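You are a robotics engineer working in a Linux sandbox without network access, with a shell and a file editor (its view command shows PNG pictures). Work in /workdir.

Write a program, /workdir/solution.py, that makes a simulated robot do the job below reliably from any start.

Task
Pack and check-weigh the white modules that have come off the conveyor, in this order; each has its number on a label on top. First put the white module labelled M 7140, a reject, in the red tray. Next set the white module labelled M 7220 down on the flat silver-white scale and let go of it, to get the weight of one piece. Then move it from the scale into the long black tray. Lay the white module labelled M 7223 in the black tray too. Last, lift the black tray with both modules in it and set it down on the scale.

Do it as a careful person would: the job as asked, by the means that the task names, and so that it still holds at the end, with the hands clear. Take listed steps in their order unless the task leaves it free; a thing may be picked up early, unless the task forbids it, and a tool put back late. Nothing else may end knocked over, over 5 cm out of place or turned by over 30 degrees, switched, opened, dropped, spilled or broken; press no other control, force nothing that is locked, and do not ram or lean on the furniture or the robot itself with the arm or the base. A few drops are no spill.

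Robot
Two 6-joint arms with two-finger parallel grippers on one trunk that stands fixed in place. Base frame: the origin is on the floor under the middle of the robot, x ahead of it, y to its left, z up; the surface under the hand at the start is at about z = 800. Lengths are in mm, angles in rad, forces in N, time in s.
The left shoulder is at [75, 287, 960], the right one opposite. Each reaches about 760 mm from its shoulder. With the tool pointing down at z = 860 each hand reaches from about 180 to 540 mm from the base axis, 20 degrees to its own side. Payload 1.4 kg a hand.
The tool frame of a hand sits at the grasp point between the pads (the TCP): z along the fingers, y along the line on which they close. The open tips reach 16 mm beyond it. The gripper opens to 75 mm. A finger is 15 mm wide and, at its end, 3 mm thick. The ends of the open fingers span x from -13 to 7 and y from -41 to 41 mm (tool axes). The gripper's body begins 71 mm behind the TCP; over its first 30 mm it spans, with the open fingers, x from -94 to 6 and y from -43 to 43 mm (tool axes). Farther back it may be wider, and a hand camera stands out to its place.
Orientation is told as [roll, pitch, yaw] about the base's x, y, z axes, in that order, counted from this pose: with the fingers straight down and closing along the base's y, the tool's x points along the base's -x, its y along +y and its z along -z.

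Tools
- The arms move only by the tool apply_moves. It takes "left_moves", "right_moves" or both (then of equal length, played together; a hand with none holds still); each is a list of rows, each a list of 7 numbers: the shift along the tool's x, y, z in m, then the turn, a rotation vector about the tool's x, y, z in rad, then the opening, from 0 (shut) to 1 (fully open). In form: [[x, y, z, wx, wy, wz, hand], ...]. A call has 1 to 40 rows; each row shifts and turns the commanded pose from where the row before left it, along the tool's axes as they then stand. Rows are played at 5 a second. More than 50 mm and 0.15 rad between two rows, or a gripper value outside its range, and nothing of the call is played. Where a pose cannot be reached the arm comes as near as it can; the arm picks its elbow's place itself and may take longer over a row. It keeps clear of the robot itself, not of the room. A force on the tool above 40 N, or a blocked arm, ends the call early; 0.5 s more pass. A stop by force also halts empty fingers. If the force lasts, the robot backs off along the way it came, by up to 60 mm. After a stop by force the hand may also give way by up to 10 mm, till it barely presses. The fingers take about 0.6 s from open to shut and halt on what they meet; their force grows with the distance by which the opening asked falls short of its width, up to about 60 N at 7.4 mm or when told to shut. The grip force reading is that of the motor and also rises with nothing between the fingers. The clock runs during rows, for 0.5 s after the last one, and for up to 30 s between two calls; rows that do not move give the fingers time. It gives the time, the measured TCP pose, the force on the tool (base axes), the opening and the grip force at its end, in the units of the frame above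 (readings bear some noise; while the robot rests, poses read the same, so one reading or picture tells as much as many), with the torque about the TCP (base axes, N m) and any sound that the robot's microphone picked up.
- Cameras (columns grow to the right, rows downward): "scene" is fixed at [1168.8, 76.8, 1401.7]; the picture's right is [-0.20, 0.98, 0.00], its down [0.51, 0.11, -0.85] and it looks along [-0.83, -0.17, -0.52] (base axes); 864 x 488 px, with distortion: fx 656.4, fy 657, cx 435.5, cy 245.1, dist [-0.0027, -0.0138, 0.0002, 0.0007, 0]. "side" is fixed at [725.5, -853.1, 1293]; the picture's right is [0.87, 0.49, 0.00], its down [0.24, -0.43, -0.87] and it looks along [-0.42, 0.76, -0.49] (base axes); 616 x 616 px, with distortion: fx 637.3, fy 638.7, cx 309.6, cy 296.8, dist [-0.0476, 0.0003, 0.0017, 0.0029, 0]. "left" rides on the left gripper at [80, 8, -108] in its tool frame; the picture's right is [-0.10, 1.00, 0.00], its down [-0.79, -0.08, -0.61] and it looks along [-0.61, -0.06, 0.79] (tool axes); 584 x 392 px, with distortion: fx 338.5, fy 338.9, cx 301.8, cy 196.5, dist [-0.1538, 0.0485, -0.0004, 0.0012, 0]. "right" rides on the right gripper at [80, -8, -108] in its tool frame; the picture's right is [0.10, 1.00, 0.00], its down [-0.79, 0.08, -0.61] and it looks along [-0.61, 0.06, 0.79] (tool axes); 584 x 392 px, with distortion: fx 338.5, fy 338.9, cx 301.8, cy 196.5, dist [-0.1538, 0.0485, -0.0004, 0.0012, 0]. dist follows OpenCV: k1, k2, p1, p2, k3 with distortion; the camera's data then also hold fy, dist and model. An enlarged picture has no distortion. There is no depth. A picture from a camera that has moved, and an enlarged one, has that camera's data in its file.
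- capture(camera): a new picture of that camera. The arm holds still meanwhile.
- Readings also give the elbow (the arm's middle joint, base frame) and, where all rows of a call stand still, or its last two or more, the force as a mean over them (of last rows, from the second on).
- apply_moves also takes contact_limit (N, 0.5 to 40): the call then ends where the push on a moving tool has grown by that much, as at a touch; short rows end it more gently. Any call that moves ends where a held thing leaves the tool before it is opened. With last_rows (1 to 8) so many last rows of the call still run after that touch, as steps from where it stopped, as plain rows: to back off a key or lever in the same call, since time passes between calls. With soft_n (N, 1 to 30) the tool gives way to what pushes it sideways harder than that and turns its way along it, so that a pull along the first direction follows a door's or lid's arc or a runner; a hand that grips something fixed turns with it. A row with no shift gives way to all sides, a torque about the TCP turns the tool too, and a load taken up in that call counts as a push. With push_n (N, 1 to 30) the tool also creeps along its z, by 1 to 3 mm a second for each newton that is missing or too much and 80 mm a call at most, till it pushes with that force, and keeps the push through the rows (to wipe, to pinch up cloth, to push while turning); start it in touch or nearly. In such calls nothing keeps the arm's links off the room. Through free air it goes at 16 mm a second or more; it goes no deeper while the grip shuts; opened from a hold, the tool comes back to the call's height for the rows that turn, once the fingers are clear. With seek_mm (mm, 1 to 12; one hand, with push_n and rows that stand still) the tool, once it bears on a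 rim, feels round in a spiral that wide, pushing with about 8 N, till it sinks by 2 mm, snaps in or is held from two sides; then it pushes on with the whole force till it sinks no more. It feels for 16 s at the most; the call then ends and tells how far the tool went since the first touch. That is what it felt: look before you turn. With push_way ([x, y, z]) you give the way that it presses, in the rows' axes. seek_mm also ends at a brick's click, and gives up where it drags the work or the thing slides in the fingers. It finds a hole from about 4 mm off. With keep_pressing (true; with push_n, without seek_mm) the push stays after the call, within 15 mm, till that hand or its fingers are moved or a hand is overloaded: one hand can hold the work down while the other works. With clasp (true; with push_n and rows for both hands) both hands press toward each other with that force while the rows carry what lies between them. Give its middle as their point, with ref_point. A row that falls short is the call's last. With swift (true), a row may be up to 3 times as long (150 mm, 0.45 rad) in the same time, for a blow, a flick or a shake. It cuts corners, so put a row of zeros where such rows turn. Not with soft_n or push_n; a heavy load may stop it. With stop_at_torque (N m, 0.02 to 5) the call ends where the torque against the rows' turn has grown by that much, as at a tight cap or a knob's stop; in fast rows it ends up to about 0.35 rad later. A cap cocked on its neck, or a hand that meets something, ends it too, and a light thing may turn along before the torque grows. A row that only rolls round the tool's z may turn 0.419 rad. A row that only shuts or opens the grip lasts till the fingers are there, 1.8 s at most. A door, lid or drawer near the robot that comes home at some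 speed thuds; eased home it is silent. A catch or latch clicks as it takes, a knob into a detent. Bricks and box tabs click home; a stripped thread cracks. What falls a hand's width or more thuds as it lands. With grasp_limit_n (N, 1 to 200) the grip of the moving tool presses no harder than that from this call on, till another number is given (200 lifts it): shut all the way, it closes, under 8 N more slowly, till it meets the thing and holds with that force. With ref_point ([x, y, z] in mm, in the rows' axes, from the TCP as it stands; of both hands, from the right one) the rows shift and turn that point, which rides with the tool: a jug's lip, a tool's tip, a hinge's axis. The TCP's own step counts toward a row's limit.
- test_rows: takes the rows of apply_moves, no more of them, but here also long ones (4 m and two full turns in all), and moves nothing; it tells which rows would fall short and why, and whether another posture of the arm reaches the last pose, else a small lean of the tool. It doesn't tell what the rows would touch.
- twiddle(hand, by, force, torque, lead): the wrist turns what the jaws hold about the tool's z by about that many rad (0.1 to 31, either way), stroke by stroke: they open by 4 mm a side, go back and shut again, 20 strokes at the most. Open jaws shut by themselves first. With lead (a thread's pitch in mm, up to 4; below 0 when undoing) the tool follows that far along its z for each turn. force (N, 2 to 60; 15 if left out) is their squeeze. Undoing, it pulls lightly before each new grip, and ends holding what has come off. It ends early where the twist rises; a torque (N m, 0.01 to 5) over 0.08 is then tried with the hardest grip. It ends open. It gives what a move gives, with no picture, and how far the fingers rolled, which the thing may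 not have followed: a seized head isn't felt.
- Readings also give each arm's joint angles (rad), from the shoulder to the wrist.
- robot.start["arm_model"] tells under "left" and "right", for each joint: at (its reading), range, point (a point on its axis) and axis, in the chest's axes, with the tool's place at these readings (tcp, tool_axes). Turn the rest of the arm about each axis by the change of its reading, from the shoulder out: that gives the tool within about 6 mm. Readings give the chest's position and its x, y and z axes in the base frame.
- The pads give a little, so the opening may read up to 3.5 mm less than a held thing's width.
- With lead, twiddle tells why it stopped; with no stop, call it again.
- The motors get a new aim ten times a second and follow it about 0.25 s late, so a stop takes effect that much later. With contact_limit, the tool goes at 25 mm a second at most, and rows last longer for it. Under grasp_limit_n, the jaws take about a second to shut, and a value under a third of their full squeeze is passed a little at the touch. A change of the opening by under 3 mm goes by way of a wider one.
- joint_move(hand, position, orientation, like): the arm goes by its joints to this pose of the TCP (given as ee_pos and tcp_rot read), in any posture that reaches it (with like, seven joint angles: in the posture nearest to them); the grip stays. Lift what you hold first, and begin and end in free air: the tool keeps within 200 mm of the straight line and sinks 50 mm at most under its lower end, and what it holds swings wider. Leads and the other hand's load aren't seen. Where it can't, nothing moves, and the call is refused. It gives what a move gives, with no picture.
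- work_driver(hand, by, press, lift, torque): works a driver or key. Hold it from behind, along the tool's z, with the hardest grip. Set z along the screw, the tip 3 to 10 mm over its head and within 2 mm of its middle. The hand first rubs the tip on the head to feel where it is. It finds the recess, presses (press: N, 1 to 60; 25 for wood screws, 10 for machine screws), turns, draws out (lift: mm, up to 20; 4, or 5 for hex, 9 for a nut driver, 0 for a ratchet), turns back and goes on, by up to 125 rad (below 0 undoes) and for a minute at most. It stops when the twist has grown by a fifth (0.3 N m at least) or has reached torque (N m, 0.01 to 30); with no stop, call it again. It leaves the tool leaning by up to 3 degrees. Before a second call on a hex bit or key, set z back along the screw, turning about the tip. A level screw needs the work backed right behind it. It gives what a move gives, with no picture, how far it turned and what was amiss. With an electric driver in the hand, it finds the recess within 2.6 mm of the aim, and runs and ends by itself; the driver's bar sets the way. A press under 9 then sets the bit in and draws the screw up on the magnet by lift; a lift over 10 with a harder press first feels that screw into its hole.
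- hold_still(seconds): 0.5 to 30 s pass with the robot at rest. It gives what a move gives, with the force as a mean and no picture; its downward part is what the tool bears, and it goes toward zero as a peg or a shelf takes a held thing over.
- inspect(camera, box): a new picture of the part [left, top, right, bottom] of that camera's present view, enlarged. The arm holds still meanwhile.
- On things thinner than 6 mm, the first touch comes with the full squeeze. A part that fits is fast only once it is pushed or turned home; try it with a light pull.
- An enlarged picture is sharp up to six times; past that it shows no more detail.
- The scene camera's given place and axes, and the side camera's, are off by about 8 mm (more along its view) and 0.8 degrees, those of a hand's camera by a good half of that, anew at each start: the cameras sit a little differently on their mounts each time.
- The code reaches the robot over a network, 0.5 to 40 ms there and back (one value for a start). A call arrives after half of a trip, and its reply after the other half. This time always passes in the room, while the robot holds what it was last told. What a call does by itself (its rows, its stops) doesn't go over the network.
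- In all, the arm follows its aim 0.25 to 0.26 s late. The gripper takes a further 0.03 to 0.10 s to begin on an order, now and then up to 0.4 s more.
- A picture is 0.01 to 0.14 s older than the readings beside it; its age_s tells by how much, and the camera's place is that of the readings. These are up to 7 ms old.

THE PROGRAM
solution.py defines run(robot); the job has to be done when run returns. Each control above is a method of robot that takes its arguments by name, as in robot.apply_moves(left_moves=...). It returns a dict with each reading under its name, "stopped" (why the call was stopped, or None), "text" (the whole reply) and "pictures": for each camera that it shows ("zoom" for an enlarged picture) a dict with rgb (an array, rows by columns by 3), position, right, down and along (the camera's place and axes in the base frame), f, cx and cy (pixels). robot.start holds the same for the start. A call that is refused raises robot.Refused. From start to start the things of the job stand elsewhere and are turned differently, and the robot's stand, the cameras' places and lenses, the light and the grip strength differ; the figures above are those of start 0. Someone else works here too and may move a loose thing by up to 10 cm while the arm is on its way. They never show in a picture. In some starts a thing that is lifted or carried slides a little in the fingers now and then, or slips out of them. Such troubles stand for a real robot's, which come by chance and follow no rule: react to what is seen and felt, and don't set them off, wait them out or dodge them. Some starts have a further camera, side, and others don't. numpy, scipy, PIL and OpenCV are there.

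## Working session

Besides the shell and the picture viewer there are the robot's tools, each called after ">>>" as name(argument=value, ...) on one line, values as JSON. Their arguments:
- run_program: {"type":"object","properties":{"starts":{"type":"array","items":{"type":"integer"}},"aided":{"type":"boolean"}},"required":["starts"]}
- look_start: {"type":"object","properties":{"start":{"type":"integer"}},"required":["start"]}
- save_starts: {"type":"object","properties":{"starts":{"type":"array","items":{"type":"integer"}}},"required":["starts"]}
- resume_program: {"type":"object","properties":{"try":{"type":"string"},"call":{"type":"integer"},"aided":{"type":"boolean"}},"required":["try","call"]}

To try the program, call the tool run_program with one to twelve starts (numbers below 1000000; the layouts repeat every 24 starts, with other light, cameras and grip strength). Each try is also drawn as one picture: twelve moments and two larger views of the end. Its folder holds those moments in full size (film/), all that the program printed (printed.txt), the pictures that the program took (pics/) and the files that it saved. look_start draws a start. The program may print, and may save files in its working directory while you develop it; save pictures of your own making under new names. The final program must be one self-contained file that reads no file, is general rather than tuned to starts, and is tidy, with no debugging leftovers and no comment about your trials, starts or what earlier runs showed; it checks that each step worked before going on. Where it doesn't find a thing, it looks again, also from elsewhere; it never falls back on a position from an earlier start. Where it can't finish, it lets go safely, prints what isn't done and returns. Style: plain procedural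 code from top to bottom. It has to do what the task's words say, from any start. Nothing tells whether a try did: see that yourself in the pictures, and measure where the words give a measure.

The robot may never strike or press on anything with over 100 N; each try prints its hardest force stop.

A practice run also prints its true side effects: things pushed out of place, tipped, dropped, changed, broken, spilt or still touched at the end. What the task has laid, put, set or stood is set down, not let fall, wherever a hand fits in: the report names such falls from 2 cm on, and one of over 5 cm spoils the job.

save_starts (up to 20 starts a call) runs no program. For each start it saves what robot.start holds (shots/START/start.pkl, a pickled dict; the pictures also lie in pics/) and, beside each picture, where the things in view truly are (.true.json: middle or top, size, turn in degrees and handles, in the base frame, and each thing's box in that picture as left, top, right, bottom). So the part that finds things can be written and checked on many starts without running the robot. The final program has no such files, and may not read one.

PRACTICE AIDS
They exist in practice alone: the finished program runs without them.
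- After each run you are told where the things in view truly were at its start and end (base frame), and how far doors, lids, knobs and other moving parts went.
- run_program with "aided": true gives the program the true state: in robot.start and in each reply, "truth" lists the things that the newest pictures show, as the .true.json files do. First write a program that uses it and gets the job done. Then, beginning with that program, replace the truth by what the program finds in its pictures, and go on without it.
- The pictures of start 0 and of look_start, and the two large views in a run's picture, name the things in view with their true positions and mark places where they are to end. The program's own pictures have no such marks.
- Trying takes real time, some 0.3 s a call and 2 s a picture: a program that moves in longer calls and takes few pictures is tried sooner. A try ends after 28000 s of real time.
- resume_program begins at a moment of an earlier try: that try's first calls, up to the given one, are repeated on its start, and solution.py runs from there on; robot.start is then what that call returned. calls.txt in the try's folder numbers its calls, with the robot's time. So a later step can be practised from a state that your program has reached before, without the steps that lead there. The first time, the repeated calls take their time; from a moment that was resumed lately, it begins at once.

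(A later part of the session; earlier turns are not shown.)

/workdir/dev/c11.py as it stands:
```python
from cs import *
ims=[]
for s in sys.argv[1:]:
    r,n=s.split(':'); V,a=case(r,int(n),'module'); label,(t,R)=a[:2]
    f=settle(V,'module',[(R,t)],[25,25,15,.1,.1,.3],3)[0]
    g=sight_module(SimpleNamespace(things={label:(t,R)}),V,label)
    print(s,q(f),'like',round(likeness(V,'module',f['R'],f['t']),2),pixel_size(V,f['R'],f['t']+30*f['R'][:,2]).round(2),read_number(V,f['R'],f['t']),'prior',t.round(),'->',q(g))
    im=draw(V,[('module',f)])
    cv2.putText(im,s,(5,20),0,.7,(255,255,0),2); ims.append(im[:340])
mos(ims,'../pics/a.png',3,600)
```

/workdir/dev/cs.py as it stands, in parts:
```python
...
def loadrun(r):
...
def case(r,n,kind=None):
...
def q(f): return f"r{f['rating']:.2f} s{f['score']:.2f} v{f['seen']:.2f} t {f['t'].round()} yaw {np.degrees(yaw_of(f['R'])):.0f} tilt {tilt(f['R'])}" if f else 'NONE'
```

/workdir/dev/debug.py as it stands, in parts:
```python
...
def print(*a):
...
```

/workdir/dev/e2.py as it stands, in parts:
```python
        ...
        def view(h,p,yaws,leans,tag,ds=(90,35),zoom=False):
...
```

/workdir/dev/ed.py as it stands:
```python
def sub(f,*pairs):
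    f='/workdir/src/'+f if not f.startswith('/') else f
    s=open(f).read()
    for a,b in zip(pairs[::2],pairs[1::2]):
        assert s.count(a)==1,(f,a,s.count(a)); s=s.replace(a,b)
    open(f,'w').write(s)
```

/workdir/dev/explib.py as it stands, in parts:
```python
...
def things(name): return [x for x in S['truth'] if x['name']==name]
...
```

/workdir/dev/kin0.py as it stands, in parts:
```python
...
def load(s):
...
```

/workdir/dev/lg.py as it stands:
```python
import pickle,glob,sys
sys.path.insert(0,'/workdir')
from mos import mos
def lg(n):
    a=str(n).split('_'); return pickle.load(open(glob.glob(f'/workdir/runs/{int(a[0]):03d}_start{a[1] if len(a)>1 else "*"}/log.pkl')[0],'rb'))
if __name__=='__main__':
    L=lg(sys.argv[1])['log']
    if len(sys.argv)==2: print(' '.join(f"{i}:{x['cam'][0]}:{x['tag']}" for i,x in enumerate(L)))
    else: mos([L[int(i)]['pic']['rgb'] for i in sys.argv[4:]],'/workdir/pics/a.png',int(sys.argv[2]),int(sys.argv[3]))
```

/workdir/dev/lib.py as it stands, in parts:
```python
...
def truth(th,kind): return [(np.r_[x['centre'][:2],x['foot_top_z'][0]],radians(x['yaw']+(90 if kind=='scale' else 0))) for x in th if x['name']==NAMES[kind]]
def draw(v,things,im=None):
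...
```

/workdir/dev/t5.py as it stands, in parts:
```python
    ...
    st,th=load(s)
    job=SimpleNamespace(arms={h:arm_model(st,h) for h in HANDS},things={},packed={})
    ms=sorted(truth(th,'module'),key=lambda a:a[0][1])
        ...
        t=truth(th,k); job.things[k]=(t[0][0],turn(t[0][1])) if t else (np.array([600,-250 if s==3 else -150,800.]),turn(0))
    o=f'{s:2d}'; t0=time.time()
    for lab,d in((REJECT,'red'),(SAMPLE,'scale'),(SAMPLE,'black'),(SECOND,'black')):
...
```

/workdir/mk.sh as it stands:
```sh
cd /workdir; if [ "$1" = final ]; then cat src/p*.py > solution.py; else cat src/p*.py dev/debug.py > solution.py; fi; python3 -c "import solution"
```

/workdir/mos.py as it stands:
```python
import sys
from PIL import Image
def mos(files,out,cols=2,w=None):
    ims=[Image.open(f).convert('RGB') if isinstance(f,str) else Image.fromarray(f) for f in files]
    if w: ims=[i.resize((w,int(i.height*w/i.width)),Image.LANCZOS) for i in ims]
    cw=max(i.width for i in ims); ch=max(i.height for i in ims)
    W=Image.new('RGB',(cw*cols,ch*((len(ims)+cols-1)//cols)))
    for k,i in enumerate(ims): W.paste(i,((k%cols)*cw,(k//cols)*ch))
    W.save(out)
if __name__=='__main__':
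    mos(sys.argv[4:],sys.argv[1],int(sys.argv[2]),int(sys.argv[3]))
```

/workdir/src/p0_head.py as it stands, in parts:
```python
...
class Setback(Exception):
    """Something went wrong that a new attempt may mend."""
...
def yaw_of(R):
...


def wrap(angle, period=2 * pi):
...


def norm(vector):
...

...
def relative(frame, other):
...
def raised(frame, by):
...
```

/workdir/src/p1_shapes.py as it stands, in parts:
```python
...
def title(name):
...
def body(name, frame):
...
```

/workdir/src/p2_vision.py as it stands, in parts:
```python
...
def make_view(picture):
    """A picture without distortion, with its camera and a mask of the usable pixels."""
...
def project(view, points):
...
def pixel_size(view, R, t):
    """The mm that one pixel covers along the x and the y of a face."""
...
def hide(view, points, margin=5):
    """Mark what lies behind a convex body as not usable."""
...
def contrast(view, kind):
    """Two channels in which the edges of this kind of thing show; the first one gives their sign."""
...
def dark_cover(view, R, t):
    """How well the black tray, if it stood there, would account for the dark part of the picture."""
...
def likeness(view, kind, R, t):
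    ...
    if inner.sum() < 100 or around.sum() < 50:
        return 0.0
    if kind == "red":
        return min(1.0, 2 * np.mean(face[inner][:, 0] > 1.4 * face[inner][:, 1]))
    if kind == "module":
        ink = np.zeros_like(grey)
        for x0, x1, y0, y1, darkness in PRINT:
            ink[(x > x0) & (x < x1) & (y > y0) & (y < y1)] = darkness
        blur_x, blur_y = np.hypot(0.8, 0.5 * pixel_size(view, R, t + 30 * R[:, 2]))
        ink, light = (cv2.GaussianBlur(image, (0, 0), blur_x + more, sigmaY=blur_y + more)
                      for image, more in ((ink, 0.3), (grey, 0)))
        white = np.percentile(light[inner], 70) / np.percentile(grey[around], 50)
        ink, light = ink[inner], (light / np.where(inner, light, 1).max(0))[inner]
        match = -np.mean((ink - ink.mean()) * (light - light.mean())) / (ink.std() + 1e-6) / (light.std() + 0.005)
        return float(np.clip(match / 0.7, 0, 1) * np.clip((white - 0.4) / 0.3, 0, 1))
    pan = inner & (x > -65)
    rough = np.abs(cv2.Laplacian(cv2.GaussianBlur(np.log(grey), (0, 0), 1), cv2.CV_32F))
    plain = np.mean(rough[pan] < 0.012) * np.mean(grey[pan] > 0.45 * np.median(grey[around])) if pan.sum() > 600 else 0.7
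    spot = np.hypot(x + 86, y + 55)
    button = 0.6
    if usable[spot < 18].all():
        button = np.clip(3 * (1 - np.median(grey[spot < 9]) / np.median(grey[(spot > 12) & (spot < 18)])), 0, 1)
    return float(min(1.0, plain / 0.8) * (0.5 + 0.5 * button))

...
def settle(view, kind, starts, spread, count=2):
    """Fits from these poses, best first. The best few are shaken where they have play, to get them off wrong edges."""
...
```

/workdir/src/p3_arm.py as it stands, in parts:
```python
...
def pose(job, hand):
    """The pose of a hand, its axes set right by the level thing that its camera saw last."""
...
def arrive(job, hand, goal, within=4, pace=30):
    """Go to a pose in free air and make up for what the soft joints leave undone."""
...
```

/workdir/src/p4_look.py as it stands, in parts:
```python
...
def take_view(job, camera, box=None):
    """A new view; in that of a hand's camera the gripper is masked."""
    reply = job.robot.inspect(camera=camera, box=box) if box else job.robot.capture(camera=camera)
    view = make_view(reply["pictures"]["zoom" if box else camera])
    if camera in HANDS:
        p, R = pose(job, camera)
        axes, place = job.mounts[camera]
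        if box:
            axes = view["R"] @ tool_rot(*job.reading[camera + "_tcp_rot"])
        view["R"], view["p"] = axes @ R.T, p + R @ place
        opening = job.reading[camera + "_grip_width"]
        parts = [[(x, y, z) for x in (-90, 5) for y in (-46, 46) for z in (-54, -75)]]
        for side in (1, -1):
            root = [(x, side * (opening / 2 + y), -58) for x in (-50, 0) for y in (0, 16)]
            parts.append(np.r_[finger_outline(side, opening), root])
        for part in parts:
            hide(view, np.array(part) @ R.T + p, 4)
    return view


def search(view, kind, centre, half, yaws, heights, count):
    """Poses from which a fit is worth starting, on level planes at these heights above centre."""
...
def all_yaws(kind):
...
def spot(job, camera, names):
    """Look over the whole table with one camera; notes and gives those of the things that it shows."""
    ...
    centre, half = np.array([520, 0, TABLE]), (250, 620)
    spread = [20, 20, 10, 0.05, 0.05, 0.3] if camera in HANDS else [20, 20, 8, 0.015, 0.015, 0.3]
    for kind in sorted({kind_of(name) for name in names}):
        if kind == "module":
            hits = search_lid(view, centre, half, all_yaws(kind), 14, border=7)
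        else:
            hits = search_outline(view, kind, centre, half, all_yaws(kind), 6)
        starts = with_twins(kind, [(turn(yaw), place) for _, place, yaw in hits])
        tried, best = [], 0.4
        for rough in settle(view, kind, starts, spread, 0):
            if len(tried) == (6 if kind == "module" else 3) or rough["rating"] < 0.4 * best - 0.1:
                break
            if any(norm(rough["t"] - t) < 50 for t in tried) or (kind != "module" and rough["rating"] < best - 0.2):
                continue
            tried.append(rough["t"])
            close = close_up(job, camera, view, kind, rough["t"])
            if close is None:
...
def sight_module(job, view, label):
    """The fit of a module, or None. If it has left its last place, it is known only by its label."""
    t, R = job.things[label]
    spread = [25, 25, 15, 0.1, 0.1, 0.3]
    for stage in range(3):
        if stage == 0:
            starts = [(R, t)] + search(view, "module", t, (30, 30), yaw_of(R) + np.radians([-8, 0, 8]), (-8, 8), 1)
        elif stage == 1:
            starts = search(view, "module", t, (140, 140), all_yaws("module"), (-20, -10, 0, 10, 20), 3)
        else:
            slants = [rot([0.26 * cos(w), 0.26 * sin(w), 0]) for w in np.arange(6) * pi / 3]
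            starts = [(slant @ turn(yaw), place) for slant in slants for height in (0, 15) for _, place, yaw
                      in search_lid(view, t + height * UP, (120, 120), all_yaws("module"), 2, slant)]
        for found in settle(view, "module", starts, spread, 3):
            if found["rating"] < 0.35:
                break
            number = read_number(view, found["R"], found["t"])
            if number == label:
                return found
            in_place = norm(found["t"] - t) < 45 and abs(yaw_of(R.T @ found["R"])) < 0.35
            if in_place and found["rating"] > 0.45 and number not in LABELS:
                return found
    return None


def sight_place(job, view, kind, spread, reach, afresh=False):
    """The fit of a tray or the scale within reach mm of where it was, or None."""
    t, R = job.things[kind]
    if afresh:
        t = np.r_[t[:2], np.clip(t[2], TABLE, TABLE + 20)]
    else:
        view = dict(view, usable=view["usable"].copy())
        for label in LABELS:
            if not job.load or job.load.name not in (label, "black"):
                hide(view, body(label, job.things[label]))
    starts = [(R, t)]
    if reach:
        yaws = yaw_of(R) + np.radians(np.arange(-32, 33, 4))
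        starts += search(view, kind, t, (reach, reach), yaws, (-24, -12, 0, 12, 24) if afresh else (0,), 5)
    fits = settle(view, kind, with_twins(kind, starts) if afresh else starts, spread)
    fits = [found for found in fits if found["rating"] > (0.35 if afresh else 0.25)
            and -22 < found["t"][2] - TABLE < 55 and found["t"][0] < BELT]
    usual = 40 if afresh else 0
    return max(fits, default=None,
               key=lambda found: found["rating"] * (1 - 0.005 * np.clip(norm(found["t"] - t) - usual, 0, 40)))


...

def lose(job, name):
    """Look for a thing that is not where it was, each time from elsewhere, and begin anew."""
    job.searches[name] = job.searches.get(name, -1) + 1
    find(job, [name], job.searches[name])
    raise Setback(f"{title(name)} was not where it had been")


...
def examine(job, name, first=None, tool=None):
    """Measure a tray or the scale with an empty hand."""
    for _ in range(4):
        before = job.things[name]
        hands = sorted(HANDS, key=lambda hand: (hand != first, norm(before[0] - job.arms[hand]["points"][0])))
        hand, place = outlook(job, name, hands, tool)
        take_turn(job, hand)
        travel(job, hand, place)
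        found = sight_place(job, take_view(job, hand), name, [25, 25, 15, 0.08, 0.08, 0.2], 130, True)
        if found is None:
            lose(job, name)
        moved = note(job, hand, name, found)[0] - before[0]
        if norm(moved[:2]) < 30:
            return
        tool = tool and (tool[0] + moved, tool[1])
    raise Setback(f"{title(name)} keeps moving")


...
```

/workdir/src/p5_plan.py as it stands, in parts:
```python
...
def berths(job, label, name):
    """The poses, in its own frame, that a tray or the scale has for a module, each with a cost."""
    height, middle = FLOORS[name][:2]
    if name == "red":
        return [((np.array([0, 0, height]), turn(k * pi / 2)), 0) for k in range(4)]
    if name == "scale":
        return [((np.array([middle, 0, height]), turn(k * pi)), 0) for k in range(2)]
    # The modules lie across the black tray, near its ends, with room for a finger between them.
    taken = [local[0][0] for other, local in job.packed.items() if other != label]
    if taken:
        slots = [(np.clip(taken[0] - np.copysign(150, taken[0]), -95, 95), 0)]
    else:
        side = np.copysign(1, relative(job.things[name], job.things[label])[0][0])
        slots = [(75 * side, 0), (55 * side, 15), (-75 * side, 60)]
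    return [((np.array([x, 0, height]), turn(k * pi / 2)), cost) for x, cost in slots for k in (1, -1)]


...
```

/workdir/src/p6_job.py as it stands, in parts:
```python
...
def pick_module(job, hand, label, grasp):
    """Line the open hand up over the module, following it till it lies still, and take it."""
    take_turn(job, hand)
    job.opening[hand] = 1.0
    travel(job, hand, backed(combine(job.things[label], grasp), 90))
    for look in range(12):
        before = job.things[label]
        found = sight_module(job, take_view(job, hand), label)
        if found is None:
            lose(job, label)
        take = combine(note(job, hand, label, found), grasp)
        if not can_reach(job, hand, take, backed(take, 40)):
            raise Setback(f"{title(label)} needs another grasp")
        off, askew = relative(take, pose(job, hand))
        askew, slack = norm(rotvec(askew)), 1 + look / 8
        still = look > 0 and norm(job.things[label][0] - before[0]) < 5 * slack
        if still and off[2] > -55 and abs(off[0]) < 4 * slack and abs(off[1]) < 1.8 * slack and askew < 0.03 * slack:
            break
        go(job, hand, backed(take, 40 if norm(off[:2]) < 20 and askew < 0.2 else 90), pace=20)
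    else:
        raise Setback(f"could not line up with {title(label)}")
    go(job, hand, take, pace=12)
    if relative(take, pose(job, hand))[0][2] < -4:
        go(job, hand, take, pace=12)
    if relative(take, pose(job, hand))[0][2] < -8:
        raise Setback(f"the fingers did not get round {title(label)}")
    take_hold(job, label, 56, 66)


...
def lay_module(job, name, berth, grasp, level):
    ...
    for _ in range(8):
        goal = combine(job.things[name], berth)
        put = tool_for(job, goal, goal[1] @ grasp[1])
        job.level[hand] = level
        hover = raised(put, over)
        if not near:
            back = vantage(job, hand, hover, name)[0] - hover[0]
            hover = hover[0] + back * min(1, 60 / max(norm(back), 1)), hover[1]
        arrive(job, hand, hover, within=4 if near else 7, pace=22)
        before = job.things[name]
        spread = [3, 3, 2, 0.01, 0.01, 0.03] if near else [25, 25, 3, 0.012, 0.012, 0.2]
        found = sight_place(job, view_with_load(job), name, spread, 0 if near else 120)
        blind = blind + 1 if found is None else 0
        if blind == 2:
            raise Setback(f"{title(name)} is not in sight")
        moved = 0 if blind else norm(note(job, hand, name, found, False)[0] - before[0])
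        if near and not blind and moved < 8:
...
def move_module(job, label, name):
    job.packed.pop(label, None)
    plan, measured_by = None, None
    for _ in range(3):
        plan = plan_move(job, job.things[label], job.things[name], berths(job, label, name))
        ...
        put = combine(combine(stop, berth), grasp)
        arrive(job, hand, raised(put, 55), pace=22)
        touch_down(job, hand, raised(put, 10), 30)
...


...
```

View /workdir/pics/a.png

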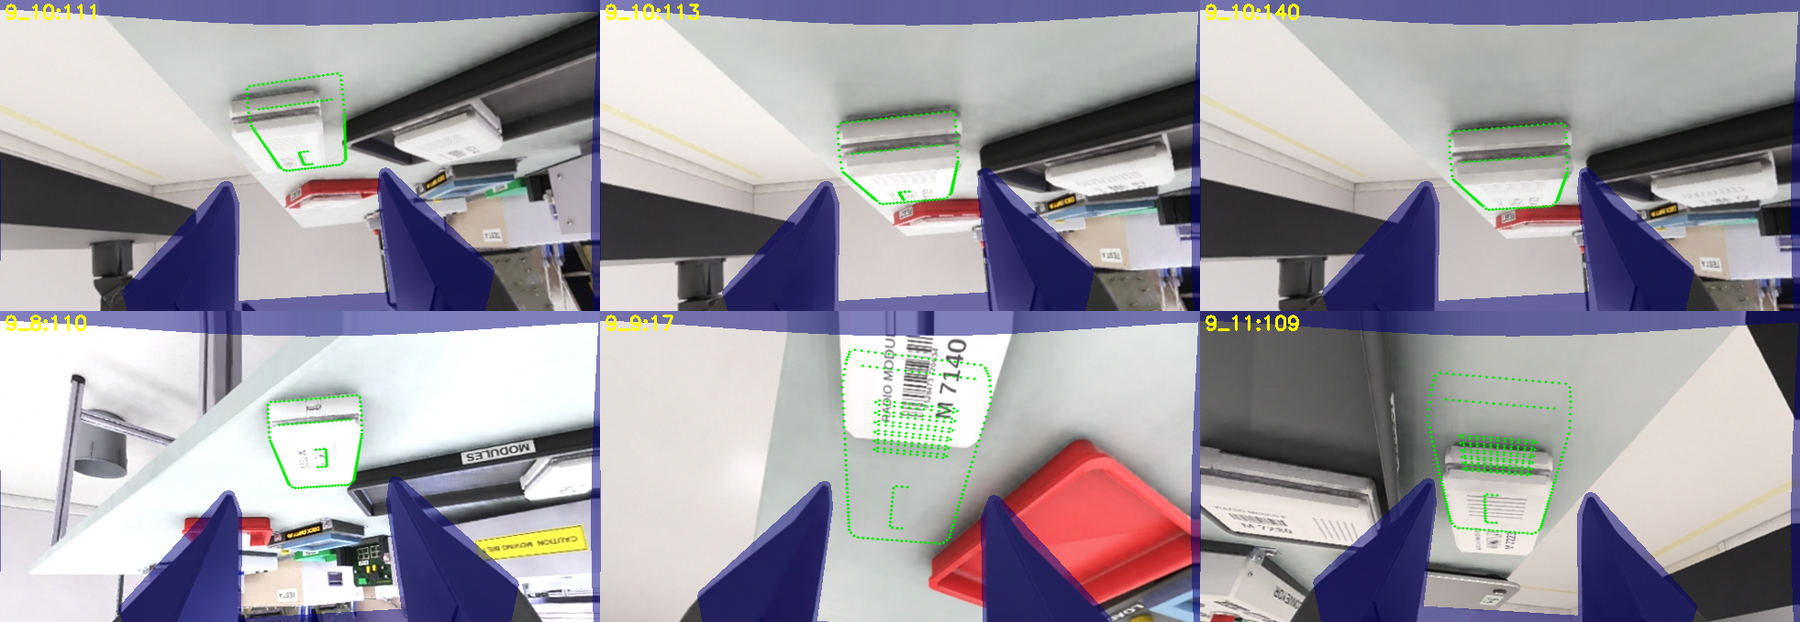

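```bash
cd /workdir/dev; python3 - <<'EOF'
from ed import sub
sub('p2_vision.py','''        blur_x, blur_y = np.hypot(0.8, 0.5 * pixel_size(view, R, t + 30 * R[:, 2]))
''','''        pixel = pixel_size(view, R, t + 30 * R[:, 2])
        blur_x, blur_y = np.hypot(0.8, 0.5 * pixel)
''','''        return float(np.clip(match / 0.7, 0, 1) * np.clip((white - 0.4) / 0.3, 0, 1))
''','''        glare = np.clip(pixel.max() / pixel.min() - 1.7, 0, 0.9)  # at a grazing look the print fades
        return float(np.clip(match / 0.7, glare, 1) * np.clip((white - 0.4) / 0.3, 0, 1))
''')
sub('p4_look.py','if in_place and found["rating"] > 0.45 and','if in_place and found["rating"] > 0.42 and',
'''            and -22 < found["t"][2] - TABLE < 55 and found["t"][0] < BELT]''','''            and found["t"][2] > TABLE - 25 and found["t"][0] < BELT]''')
sub('p3_arm.py','''    """A new view; in that of a hand's camera the gripper is masked."""
''','''    """A new view. A hand's camera is given time to come to rest, and the gripper is masked."""
    if camera in HANDS and not box:
        job.reading = job.robot.hold_still(seconds=1.2)
''')
sub('/workdir/dev/t5.py',"things={},packed={})","things={},packed={},level={h:np.eye(3) for h in HANDS})",
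"o=f'{s:2d}'","o=f\"{s:2d} {job.things['black'][0][:2].round()} {np.degrees(wrap(yaw_of(job.things['black'][1])-pi/2,pi)):3.0f}\"")
EOF
grep -n "p4_look\|def take_view" ../src/*.py; python3 c11.py 9_10:111 9_10:113 9_10:140 9_8:110 9_9:17 9_11:109; python3 t5.py
```

```text
../src/p4_look.py:18:def take_view(job, camera, box=None):
9_10:111 r0.25 s0.30 v1.00 t [427.  10. 801.] yaw 94 tilt [-3.7  0. ] like 0.84 [1.85 0.73] None prior [427.  15. 800.] -> r0.61 s0.61 v1.00 t [410.   1. 802.] yaw 92 tilt [0.2 1.4]
9_10:113 r0.51 s0.56 v1.00 t [410.  -6. 800.] yaw 93 tilt [-0.6 -0.1] like 0.9 [2.75 0.62] None prior [413.   0. 802.] -> r0.51 s0.56 v1.00 t [410.  -6. 800.] yaw 93 tilt [-0.6 -0.1]
9_10:140 r0.54 s0.60 v1.00 t [411.  -6. 801.] yaw 93 tilt [-0.5 -0.5] like 0.9 [3.16 0.62] None prior [412.   2. 802.] -> r0.54 s0.60 v1.00 t [411.  -6. 801.] yaw 93 tilt [-0.5 -0.5]
9_8:110 r0.45 s0.53 v1.00 t [421. -42. 794.] yaw -39 tilt [ 1.4 -0.9] like 0.86 [1.9  0.74] None prior [413. -39. 800.] -> r0.45 s0.53 v1.00 t [421. -42. 794.] yaw -39 tilt [ 1.4 -0.9]
9_9:17 r0.00 s0.20 v1.00 t [ 422. -287.  802.] yaw 112 tilt [-1.  -0.2] like 0.0 [0.59 0.47] None prior [ 421. -287.  800.] -> NONE
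9_11:109 r0.07 s0.32 v1.00 t [418.  44. 804.] yaw -78 tilt [2.2 1.9] like 0.23 [0.88 0.51] None prior [414.  36. 804.] -> NONETraceback (most recent call last):
  File "<stdin>", line 11, in <module>
  File "/workdir/dev/ed.py", line 5, in sub
    assert s.count(a)==1,(f,a,s.count(a)); s=s.replace(a,b)
           ^^^^^^^^^^^^^
AssertionError: ('/workdir/src/p3_arm.py', '    """A new view; in that of a hand\'s camera the gripper is masked."""\n', 0)
Traceback (most recent call last):
  File "/workdir/dev/t5.py", line 11, in <module>
    p=plan_move(job,job.things[lab],job.things[d],berths(job,lab,d))
  File "/workdir/src/p5_plan.py", line 34, in plan_move
    if (can_reach(job, hand, put, take, raised(put, 50), raised(take, 50), spare=spare)
        ~~~~~~~~~^^^^^^^^^^^^^^^^^^^^^^^^^^^^^^^^^^^^^^^^^^^^^^^^^^^^^^^^^^^^^^^^^^^^^^
  File "/workdir/src/p3_arm.py", line 43, in can_reach
    return all(reaches(arm, (p + spare * way / norm(way), job.level[hand].T @ R))
  File "/workdir/src/p3_arm.py", line 43, in <genexpr>
    return all(reaches(arm, (p + spare * way / norm(way), job.level[hand].T @ R))
                                                          ^^^^^^^^^
AttributeError: 'types.SimpleNamespace' object has no attribute 'level'
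```

```bash
cd /workdir/dev; python3 - <<'EOF'
from ed import sub
sub('p4_look.py','''    """A new view; in that of a hand's camera the gripper is masked."""
''','''    """A new view. A hand's camera is given time to come to rest, and the gripper is masked."""
    if camera in HANDS and not box:
        job.reading = job.robot.hold_still(seconds=1.2)
''')
sub('/workdir/dev/t5.py',"things={},packed={})","things={},packed={},level={h:np.eye(3) for h in HANDS})",
"o=f'{s:2d}'","o=f\"{s:2d} {job.things['black'][0][:2].round()} {np.degrees(wrap(yaw_of(job.things['black'][1])-pi/2,pi)):3.0f}\"")
EOF
python3 t5.py
```

```text
 0 [566. -34.]  10 | r  0  0 | l  0  0 | l 25 16 at  75 | r 25  0 at -75 | ('l', 20) 0.3s
 1 [586. -67.]   1 | r 15  0 | l  5  0 | l 35 16 at  75 | r 25  0 at -75 | ('l', 35) 0.5s
 2 [603. -31.]   1 | r 15  0 | l  5  0 | l 35 16 at  75 | r 30  0 at -75 | ('l', 30) 0.5s
 3 [630.   5.]   0 | r 25  0 | l 10  0 | l 35 16 at -75 | r 40  0 at  75 | ('l', 35) 0.6s
 4 [630. 143.]   0 | r 25 16 | l 15  0 | l 25 16 at -75 | l 40  0 at  75 | ('l', 10) 0.5s
 5 [643. -25.]  21 | r 10  0 | l 10  0 | l 45 30 at -75 | r 40 30 at  75 | None 1.2s
 6 [580. -85.]   0 | r  5  0 | l  5  0 | l 40  0 at -75 | r 25  0 at  75 | ('l', 35) 0.5s
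 7 [563. 100.]   9 | r 10  0 | l  0  0 | l 15  0 at  75 | r 35 16 at -75 | ('l', 10) 0.3s
 8 [619.  22.] -23 | r 10  0 | l  5  0 | l 40  0 at -75 | l 35 30 at  75 | None 0.7s
 9 [608. -31.]   0 | r 15  0 | l  5  0 | l 35 16 at -75 | r 30 16 at  75 | ('l', 35) 0.5s
10 [616.  31.] -50 | r  0  0 | l  0  0 | l 30 16 at -75 | l 45 30 at  75 | ('l', 25) 1.2s
11 [548.  30.]   0 | r  5  0 | l  0  0 | l 20  0 at -75 | r 25  0 at  75 | ('l', 10) 0.2s
12 [580.  62.]   0 | r 15  0 | l  5  0 | l 25  0 at -75 | r 35 16 at  75 | ('l', 10) 0.3s
13 [634. -90.]  -9 | r  0  0 | l  5  0 | l 45 30 at  75 | r 30 16 at -75 | None 0.9s
14 [630.  79.]   0 | r  5  0 | l 15  0 | l 30 16 at -75 | r 45 30 at  75 | ('l', 20) 0.7s
15 [ 533. -107.]  -9 | r  5  0 | l  0  0 | l 30 16 at -75 | r 10  0 at  75 | ('l', 25) 0.3s
16 [596. -73.] -15 | r 15  0 | l  5  0 | l 35 30 at -75 | r 25  0 at  75 | None 0.6s
17 [577.   7.] -11 | r  0  0 | l  0  0 | l 25 16 at  75 | r 25 16 at -75 | ('l', 10) 0.2s
18 [580. 105.]   0 | r 20  0 | l  5  0 | l 20  0 at -75 | l 30 16 at  75 | ('l', 10) 0.3s
19 [ 577. -133.]   0 | r 15  0 | l 10  0 | l 45 16 at -75 | r 20  0 at  75 | ('r', 30) 0.8s
20 [580. -64.]   0 | r 15  0 | l  5  0 | l 35 16 at -75 | r 25  0 at  75 | ('l', 30) 0.4s
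21 [651. 140.]   3 | r 25  0 | l 15  0 | l 30 16 at  75 | l 40 30 at -75 | None 0.6s
22 [530.  56.]   0 | r 10  0 | l  0  0 | l 15  0 at -75 | r 25  0 at  75 | ('l', 10) 0.2s
23 [589. -60.] -12 | r 15  0 | l  5  0 | l 35 16 at -75 | r 25  0 at  75 | ('l', 35) 0.5s
```

```bash
cd /workdir/dev; python3 - <<'EOF'
from ed import sub
sub('p5_plan.py','''        slots = [(np.clip(taken[0] - np.copysign(150, taken[0]), -95, 95), 0)]
''','''        slots = [(np.clip(taken[0] - np.copysign(apart, taken[0]), -95, 95), cost) for apart, cost in ((150, 0), (130, 25))]
''')
sub('p4_look.py','''    raise Setback(f"{title(name)} keeps moving")''','''    lose(job, name)''')
sub('p6_job.py','within=4 if near else 7, pace=22)','within=4 if near else 7, pace=16)','arrive(job, hand, raised(put, 55), pace=22)','arrive(job, hand, raised(put, 55), pace=16)',
'''    go(job, hand, take, pace=12)
    if relative''','''    go(job, hand, take, pace=9)
    if relative''','''        go(job, hand, take, pace=12)
''','''        go(job, hand, take, pace=9)
''')
EOF
python3 t5.py | grep -E " (40|45) " ; python3 - <<'EOF'
from cs import *
V,a=case('8_4',380,'place'); kind,fr=a[:2]; t,R=fr; print(t,a[2:4],q(a[-1]))
fits=settle(V,'black',[(R,t),(a[-1]['R'],a[-1]['t'])],[25,25,15,.08,.08,.2])
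ims=[]
for f in fits+[a[-1]]:
    print(q(f),dark_cover(V,f['R'],f['t'])); ims.append(draw(V,[('black',f)])[:340])
c=contrast(V,'black')[...,0]; ims.append(np.dstack([np.uint8((c-c.min())/np.ptp(c)*255)]*3)[:340])
mos([ims[0],ims[-2],ims[-1]],'../pics/a.png',3,600)
EOF
```

```text
 3 [630.   5.]   0 | r 25  0 | l 10  0 | l 35 16 at -75 | r 40  0 at  75 | ('l', 35) 0.7s
 4 [630. 143.]   0 | r 25 16 | l 15  0 | l 25 16 at -75 | l 40  0 at  75 | ('l', 10) 0.6s
 5 [643. -25.]  21 | r 10  0 | l 10  0 | l 45 30 at -75 | r 40 30 at  75 | None 1.3s
 6 [580. -85.]   0 | r  5  0 | l  5  0 | l 40  0 at -75 | r 25  0 at  75 | ('l', 35) 0.5s
 8 [619.  22.] -23 | r 10  0 | l  5  0 | l 40  0 at -75 | l 35 30 at  75 | None 0.8s
10 [616.  31.] -50 | r  0  0 | l  0  0 | l 30 16 at -75 | l 45 30 at  75 | ('l', 25) 1.5s
13 [634. -90.]  -9 | r  0  0 | l  5  0 | l 45 30 at  75 | r 30 16 at -75 | None 0.9s
14 [630.  79.]   0 | r  5  0 | l 15  0 | l 30 16 at -75 | r 45 30 at  75 | ('l', 20) 1.0s
19 [ 577. -133.]   0 | r 15  0 | l 10  0 | l 45 16 at -75 | r 20  0 at  75 | ('r', 30) 0.8s
21 [651. 140.]   3 | r 25  0 | l 15  0 | l 30 16 at  75 | l 40 30 at -75 | None 0.8s
[552.89517065 451.98184581 822.94445701] ([25, 25, 12, 0.06, 0.06, 0.2], 130) r0.49 s0.53 v0.76 t [554. 445. 823.] yaw 92 tilt [-0.   0.1]
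r0.39 s0.53 v0.76 t [554. 446. 823.] yaw 92 tilt [-0.1  0. ] 0.8060478766256186
r0.39 s0.53 v0.76 t [554. 446. 823.] yaw 92 tilt [-0.1  0. ] 0.8058739770161232
r0.39 s0.52 v0.76 t [554. 445. 823.] yaw 92 tilt [-0.1 -0. ] 0.8063378761494957
r0.39 s0.52 v0.76 t [554. 446. 823.] yaw 92 tilt [-0.2 -0.1] 0.8060478766256186
r0.49 s0.53 v0.76 t [554. 445. 823.] yaw 92 tilt [-0.   0.1] 0.8058739770161232Traceback (most recent call last):
  File "<stdin>", line 6, in <module>
  File "/workdir/dev/ed.py", line 5, in sub
    assert s.count(a)==1,(f,a,s.count(a)); s=s.replace(a,b)
           ^^^^^^^^^^^^^
AssertionError: ('/workdir/src/p6_job.py', '    go(job, hand, take, pace=12)\n    if relative', 2)
```

View /workdir/pics/a.png

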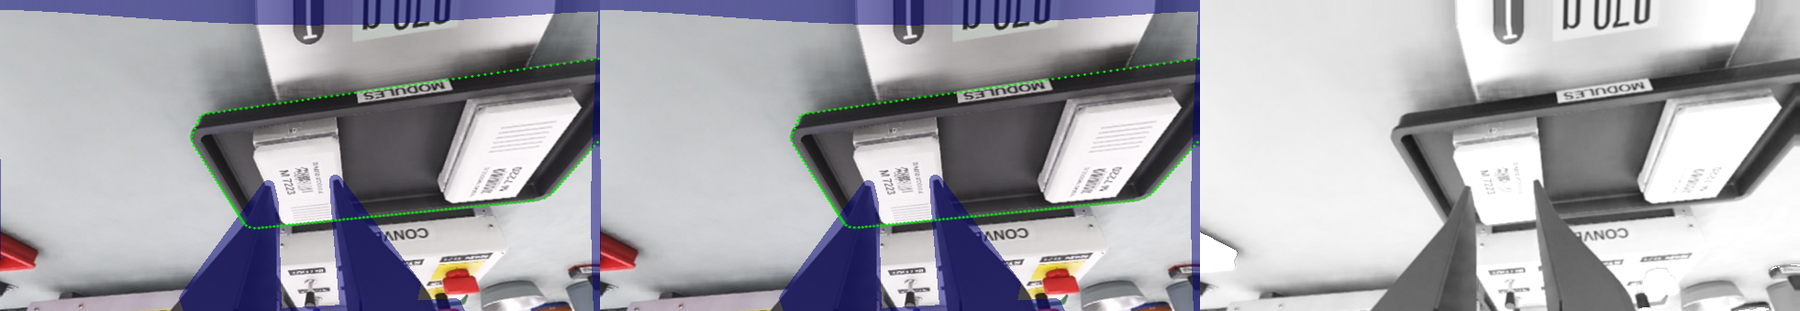

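```bash
cd /workdir/dev; python3 - <<'EOF'
from ed import sub
sub('p4_look.py','''    else:
        view = dict(view, usable=view["usable"].copy())
        for label in LABELS:
            if not job.load or job.load.name not in (label, "black"):
                hide(view, body(label, job.things[label]))
''','''    view = dict(view, usable=view["usable"].copy())
    for label in LABELS:
        if not job.load or job.load.name not in (label, "black"):
            hide(view, body(label, job.things[label]))
''')
sub('p6_job.py','within=4 if near else 7, pace=22)','within=4 if near else 7, pace=16)','arrive(job, hand, raised(put, 55), pace=22)','arrive(job, hand, raised(put, 55), pace=16)',
'''    go(job, hand, take, pace=12)
    if relative(take, pose(job, hand))[0][2] < -4:
        go(job, hand, take, pace=12)
''','''    go(job, hand, take, pace=9)
    if relative(take, pose(job, hand))[0][2] < -4:
        go(job, hand, take, pace=9)
''')
EOF
python3 bp.py black,red,scale 9_2 9_4 9_5 9_7 9_8 9_9 9_10 9_11 | cut -c1-170; time python3 t1.py scene black | tail -5;  python3 t1.py side black | tail -5; cd ..; sh mk.sh
```

```text
9_2 101 black 0 NONE None | was None
9_2 124 black 130 r0.63 s0.76 v0.63 t [601. -26. 794.] yaw 94 tilt [-0.7 -1. ] err [-2.  5. -6.] 3 | was r0.60 [-8.  6. -1.]
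9_2 157 black 130 r0.41 s0.75 v0.51 t [600. -79. 820.] yaw 92 tilt [-4.  -1.1] err [ -3. -48.  20.] 1 | was r0.60 [ -6. -45.  23.]
9_2 161 black 30 r0.28 s0.49 v0.30 t [624. -26. 816.] yaw 94 tilt [ 2.1 -0.2] err [21.  5. 16.] 3 | was None
9_2 170 black 130 r0.52 s0.73 v0.62 t [596. -74. 818.] yaw 91 tilt [-4.5  0.1] err [ -7. -43.  18.] 0 | was r0.63 [ -7. -43.  18.]
9_2 173 black 30 r0.53 s0.63 v0.50 t [600. -65. 830.] yaw 91 tilt [-0.2 -1.1] err [ -3. -34.  30.] -0 | was r0.55 [ -4. -13.  29.]
9_4 111 black 130 r0.50 s0.59 v0.87 t [630. 137. 805.] yaw 93 tilt [-1.4 -1.7] err [ 0. -6.  5.] 3 | was r0.60 [ 72. -17. -18.]
9_4 114 black 130 r0.37 s0.44 v0.91 t [661. 114. 792.] yaw 92 tilt [ 0.7 -8.5] err [ 31. -29.  -8.] 2 | was r0.56 [144.  14.  13.]
9_8 133 black 120 r0.31 s0.63 v0.39 t [620.  23. 796.] yaw 67 tilt [-0.   0.1] err [ 1.  1. -4.] -0 | was r0.48 [ 1.  1. -4.]
9_8 135 black 0 NONE None | was None
9_8 138 black 120 r0.33 s0.64 v0.42 t [620.  24. 796.] yaw 67 tilt [-0. -0.] err [ 1.  2. -4.] -0 | was r0.49 [ 1.  2. -4.]
9_9 167 black 120 r0.31 s0.58 v0.46 t [603. -28. 808.] yaw 93 tilt [-0.1  0. ] err [-5.  3.  8.] 3 | was r0.46 [-5.  4.  8.]
9_9 170 black 0 r0.31 s0.50 v0.23 t [605. -29. 810.] yaw 92 tilt [-0.1 -0.1] err [-3.  2. 10.] 2 | was r0.33 [-3.  2. 10.]
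198 cases; ratings afresh [0.37 0.47 0.61 0.68] other [0.   0.33 0.44 0.53]
24 black [566. -34. 800.] [0.41 0.44 0.94 0.58] dyaw -0 bad [0.3  0.69 0.59 0.37] [755. -61. 800.]
31 black [563. 100. 800.] [0.37 0.48 0.78 0.52] dyaw -0 bad [0.34 0.66 0.7  0.42] [716. -87. 800.]
32 black [619.  22. 800.] [0.35 0.47 0.77 0.45] dyaw -1 bad [0.31 0.56 0.7  0.42] [740. -72. 800.]
34 black [616.  31. 800.] [0.41 0.53 0.78 0.48] dyaw -0 bad [0.3  0.39 0.77 0.35] [550.  10. 800.]
black [0.27 0.41 0.57] [0.26 0.31 0.39]
29 black [643. -25. 800.] [0.34 0.55 0.62 0.44] dyaw 0 bad [0.23 0.47 0.53 0.35] [761.  53. 800.]
31 black [563. 100. 800.] [0.32 0.51 0.63 0.42] dyaw -0 bad [0.2  0.48 0.5  0.34] [689. 249. 800.]
33 black [608. -31. 800.] [0.29 0.51 0.56 0.36] dyaw 0 bad [0.42 0.67 0.82 0.39] [664. 251. 800.]
39 black [ 533. -107.  800.] [0.34 0.47 0.72 0.37] dyaw 0 bad [0.22 0.41 0.74 0.35] [759.  19. 800.]
black [0.22 0.31 0.52] [0.24 0.35 0.42]
real	0m30.942s
user	0m31.053s
sys	0m0.344s
```

```bash
cd /workdir/dev; cat t1.py; python3 - <<'EOF'
from cs import *
ims=[]
for r in '9_2 9_4 9_5 9_7 9_8 9_9 9_10 9_11 8_1 8_3 8_6'.split():
    D=loadrun(r); T=truth(D['start']['truth'],'black')[0]
    for n,(name,k,q_) in enumerate(D['calls'][:9]):
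        if name=='inspect':
            p=dict(q_['pictures']['zoom']); p['rgb']=cv2.imdecode(np.frombuffer(p['rgb'],np.uint8),1); V=make_view(p)
            c=project(V,T[0]); 
            if norm(c-np.array(V['rgb'].shape[1::-1])/2)>90: continue
            starts=search(V,'black',T[0],(40,40),all_yaws('black'),[0],2)
            f=settle(V,'black',starts,[20,20,8,.015,.015,.3])[0]
            print(r,n,q(f),round(dark_cover(V,f['R'],f['t']),2)); ims.append(draw(V,[('black',f)])); break
mos(ims[:8],'../pics/a.png',4,400)
EOF
```

```text
from lib import *
C=np.array([520,0,800.]);H=(250,620)
cam=sys.argv[1]
res={}
for s in range(0,40):
    st,th=load(s); v=make_view(st['pictures'][cam]); o=f'{s:2d}'
    for kind in sys.argv[2:]:
        if kind=='module': c=search_lid(v,C,H,np.radians(np.arange(0,360,10)),14,border=7)
        else: c=search_outline(v,kind,C,H,np.radians(np.arange(0,360 if kind=='scale' else 180,6 if kind!='black' else 4)),6)
        img=contrast(v,kind); F=[]
        for sc,p,y0 in c:
          for y in((y0,y0+pi) if kind in('module','scale') else (y0,)):
            f=fit(v,img,SHAPES[kind],turn(y),p,(turn(y),p,[20,20,8,.01,.01,.3]),(6,4,3)); lk=likeness(v,kind,f['R'],f['t'])
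            f['t']=v['p']+(f['t']-v['p'])*(800-v['p'][2])/(f['t'][2]-v['p'][2])
            F.append((f['score']*f['seen']**.5*lk,f['score'],lk,sc,f))
        T=truth(th,kind)
        if not T: continue
        bad=[x for x in F if min(norm(x[4]['t']-t[0]) for t in T)>=60 ]; bad=max(bad,key=lambda x:x[0]) if bad else (0,0,0,0,dict(t=np.zeros(3)))
        for t in T:
            g=[x for x in F if norm(x[4]['t']-t[0])<60]; g=max(g,key=lambda x:x[0]) if g else None
            dy=np.degrees(wrap(yaw_of(g[4]['R'])-t[1],SHAPES[kind]['period'])) if g else 0
            res.setdefault(kind,[]).append((g[0] if g else 0,bad[0]))
            if not g or g[0]<bad[0]+.12 or abs(dy)>6 and kind!='red' or g[0]<.35: print(s,kind,t[0],np.round(g[:4],2) if g else None,f'dyaw {dy:.0f}','bad',np.round(bad[:4],2),bad[4]['t'].round())
for k,r in res.items(): print(k,np.percentile(np.array(r)[:,0],[0,10,50]).round(2),np.percentile(np.array(r)[:,1],[50,90,100]).round(2))
9_2 3 r0.61 s0.59 v1.00 t [616. -14. 807.] yaw 91 tilt [0.2 0. ] 1.03
9_4 3 r0.63 s0.62 v1.00 t [630. 153. 824.] yaw 91 tilt [-0.4  1.7] 1.01
9_5 3 r0.55 s0.60 v1.00 t [649. -30. 813.] yaw 111 tilt [-0.7  0.5] 0.92
9_7 3 r0.61 s0.74 v1.00 t [544. 131. 785.] yaw 99 tilt [-0.4 -0.5] 0.83
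9_8 3 r0.72 s0.67 v1.00 t [612.  22. 794.] yaw 66 tilt [ 0.4 -0.3] 1.09
9_9 3 r0.64 s0.64 v1.00 t [580.   1. 781.] yaw 90 tilt [ 0.2 -0.7] 0.99
9_10 3 r0.33 s0.45 v1.00 t [635.  34. 811.] yaw 40 tilt [0.8 0.6] 0.75
9_11 3 r0.72 s0.65 v1.00 t [555.  27. 828.] yaw 91 tilt [-0.   1.1] 1.11
8_1 3 r0.71 s0.66 v1.00 t [591. -72. 808.] yaw 92 tilt [-0.8  0.6] 1.08
8_3 3 r0.84 s0.71 v1.00 t [615. -23. 819.] yaw 90 tilt [-0.6  0.4] 1.18
8_6 3 r0.74 s0.71 v1.00 t [599. -83. 815.] yaw 90 tilt [0.1 0.5] 1.05
```

View /workdir/pics/a.png

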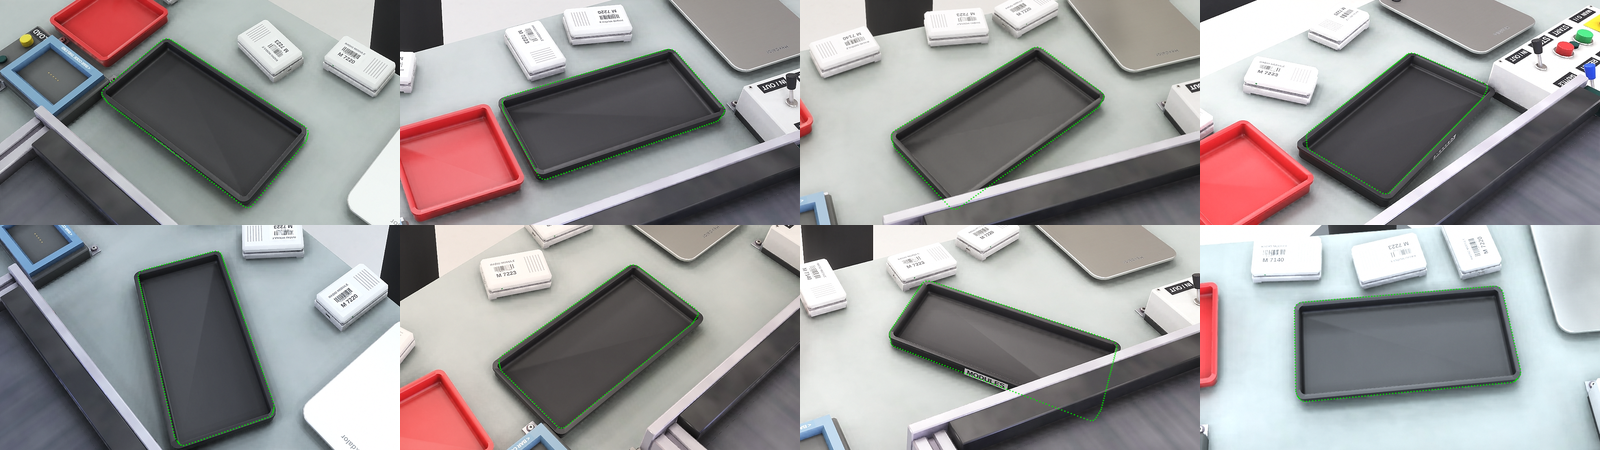

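```bash
cd /workdir/dev; cat > t6.py <<'EOF'
from lib import *
from multiprocessing import Pool
cv2.setNumThreads(1)
class Rob:
    def __init__(s,st): s.start=st
    def capture(s,camera): return dict(pictures={camera:s.start['pictures'][camera]})
    def inspect(s,camera,box):
        p=s.start['pictures'][camera]; v=make_view(p); pad=(v['rgb'].shape[1]-p['rgb'].shape[1])//2
        l,t,r,b=box; k=3
        im=cv2.resize(v['rgb'][t+pad:b+pad,l+pad:r+pad],None,fx=k,fy=k,interpolation=cv2.INTER_CUBIC).clip(0,255)
        z={a:p[a] for a in('position','right','down','along')}
        return dict(pictures=dict(zoom=dict(z,rgb=im,f=p['f']*k,cx=(p['cx']-l+.5)*k-.5,cy=(p['cy']-t+.5)*k-.5)))
def work(a):
    s,cam=a; st,th=load(s); o=[]
    if cam not in st['pictures']: return o
    job=SimpleNamespace(robot=Rob(st),things={},packed={})
    spot(job,cam,kinds)
    for k in kinds:
        T=truth(th,k)
        if not T: continue
        if k not in job.things: o.append(f'{s} {cam} {k} missing'); continue
        t,R=job.things[k]; dy=np.degrees(wrap(yaw_of(R)-T[0][1],pi/2 if k=='red' else SHAPES[k]['period']))
        if norm(t-T[0][0])>45 or abs(dy)>8: o.append(f'{s} {cam} {k} err {(t-T[0][0]).round()} {dy:.0f}')
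    return o
kinds=sys.argv[1:]
if __name__=='__main__':
    for o in Pool(2).map(work,[(s,c) for c in('scene','side') for s in range(40)],1):
        for l in o: print(l)
EOF
python3 - <<'EOF'
from ed import sub
sub('p4_look.py','tried, best = [], 0.4','tried, best = [], 0.3 if kind == "black" else 0.4')
EOF
time python3 t6.py black red scale
```

```text
0 scene black missing
5 scene red missing
6 scene red missing
7 scene red missing
9 scene red missing
11 scene red missing
12 scene red missing
13 scene black err [-17.  42.   0.] 0
13 scene scale err [-21.  52.   0.] 1
15 scene red missing
16 scene red missing
20 scene red missing
21 scene red missing
22 scene red missing
23 scene red missing
25 scene red missing
26 scene scale missing
30 scene red missing
32 scene black missing
34 scene black err [-45.  -4.   0.] -0
34 scene red missing
38 scene red missing
39 scene red missing
7 side red missing
9 side black missing
10 side black missing
15 side red missing
16 side red missing
23 side black missing
23 side red missing
25 side black missing
26 side red err [ 44. -50.   0.] -1
33 side black err [ 56. 281.   0.] 0
33 side red missing
35 side scale missing
real	3m16.652s
user	6m26.664s
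sys	0m2.029s
```

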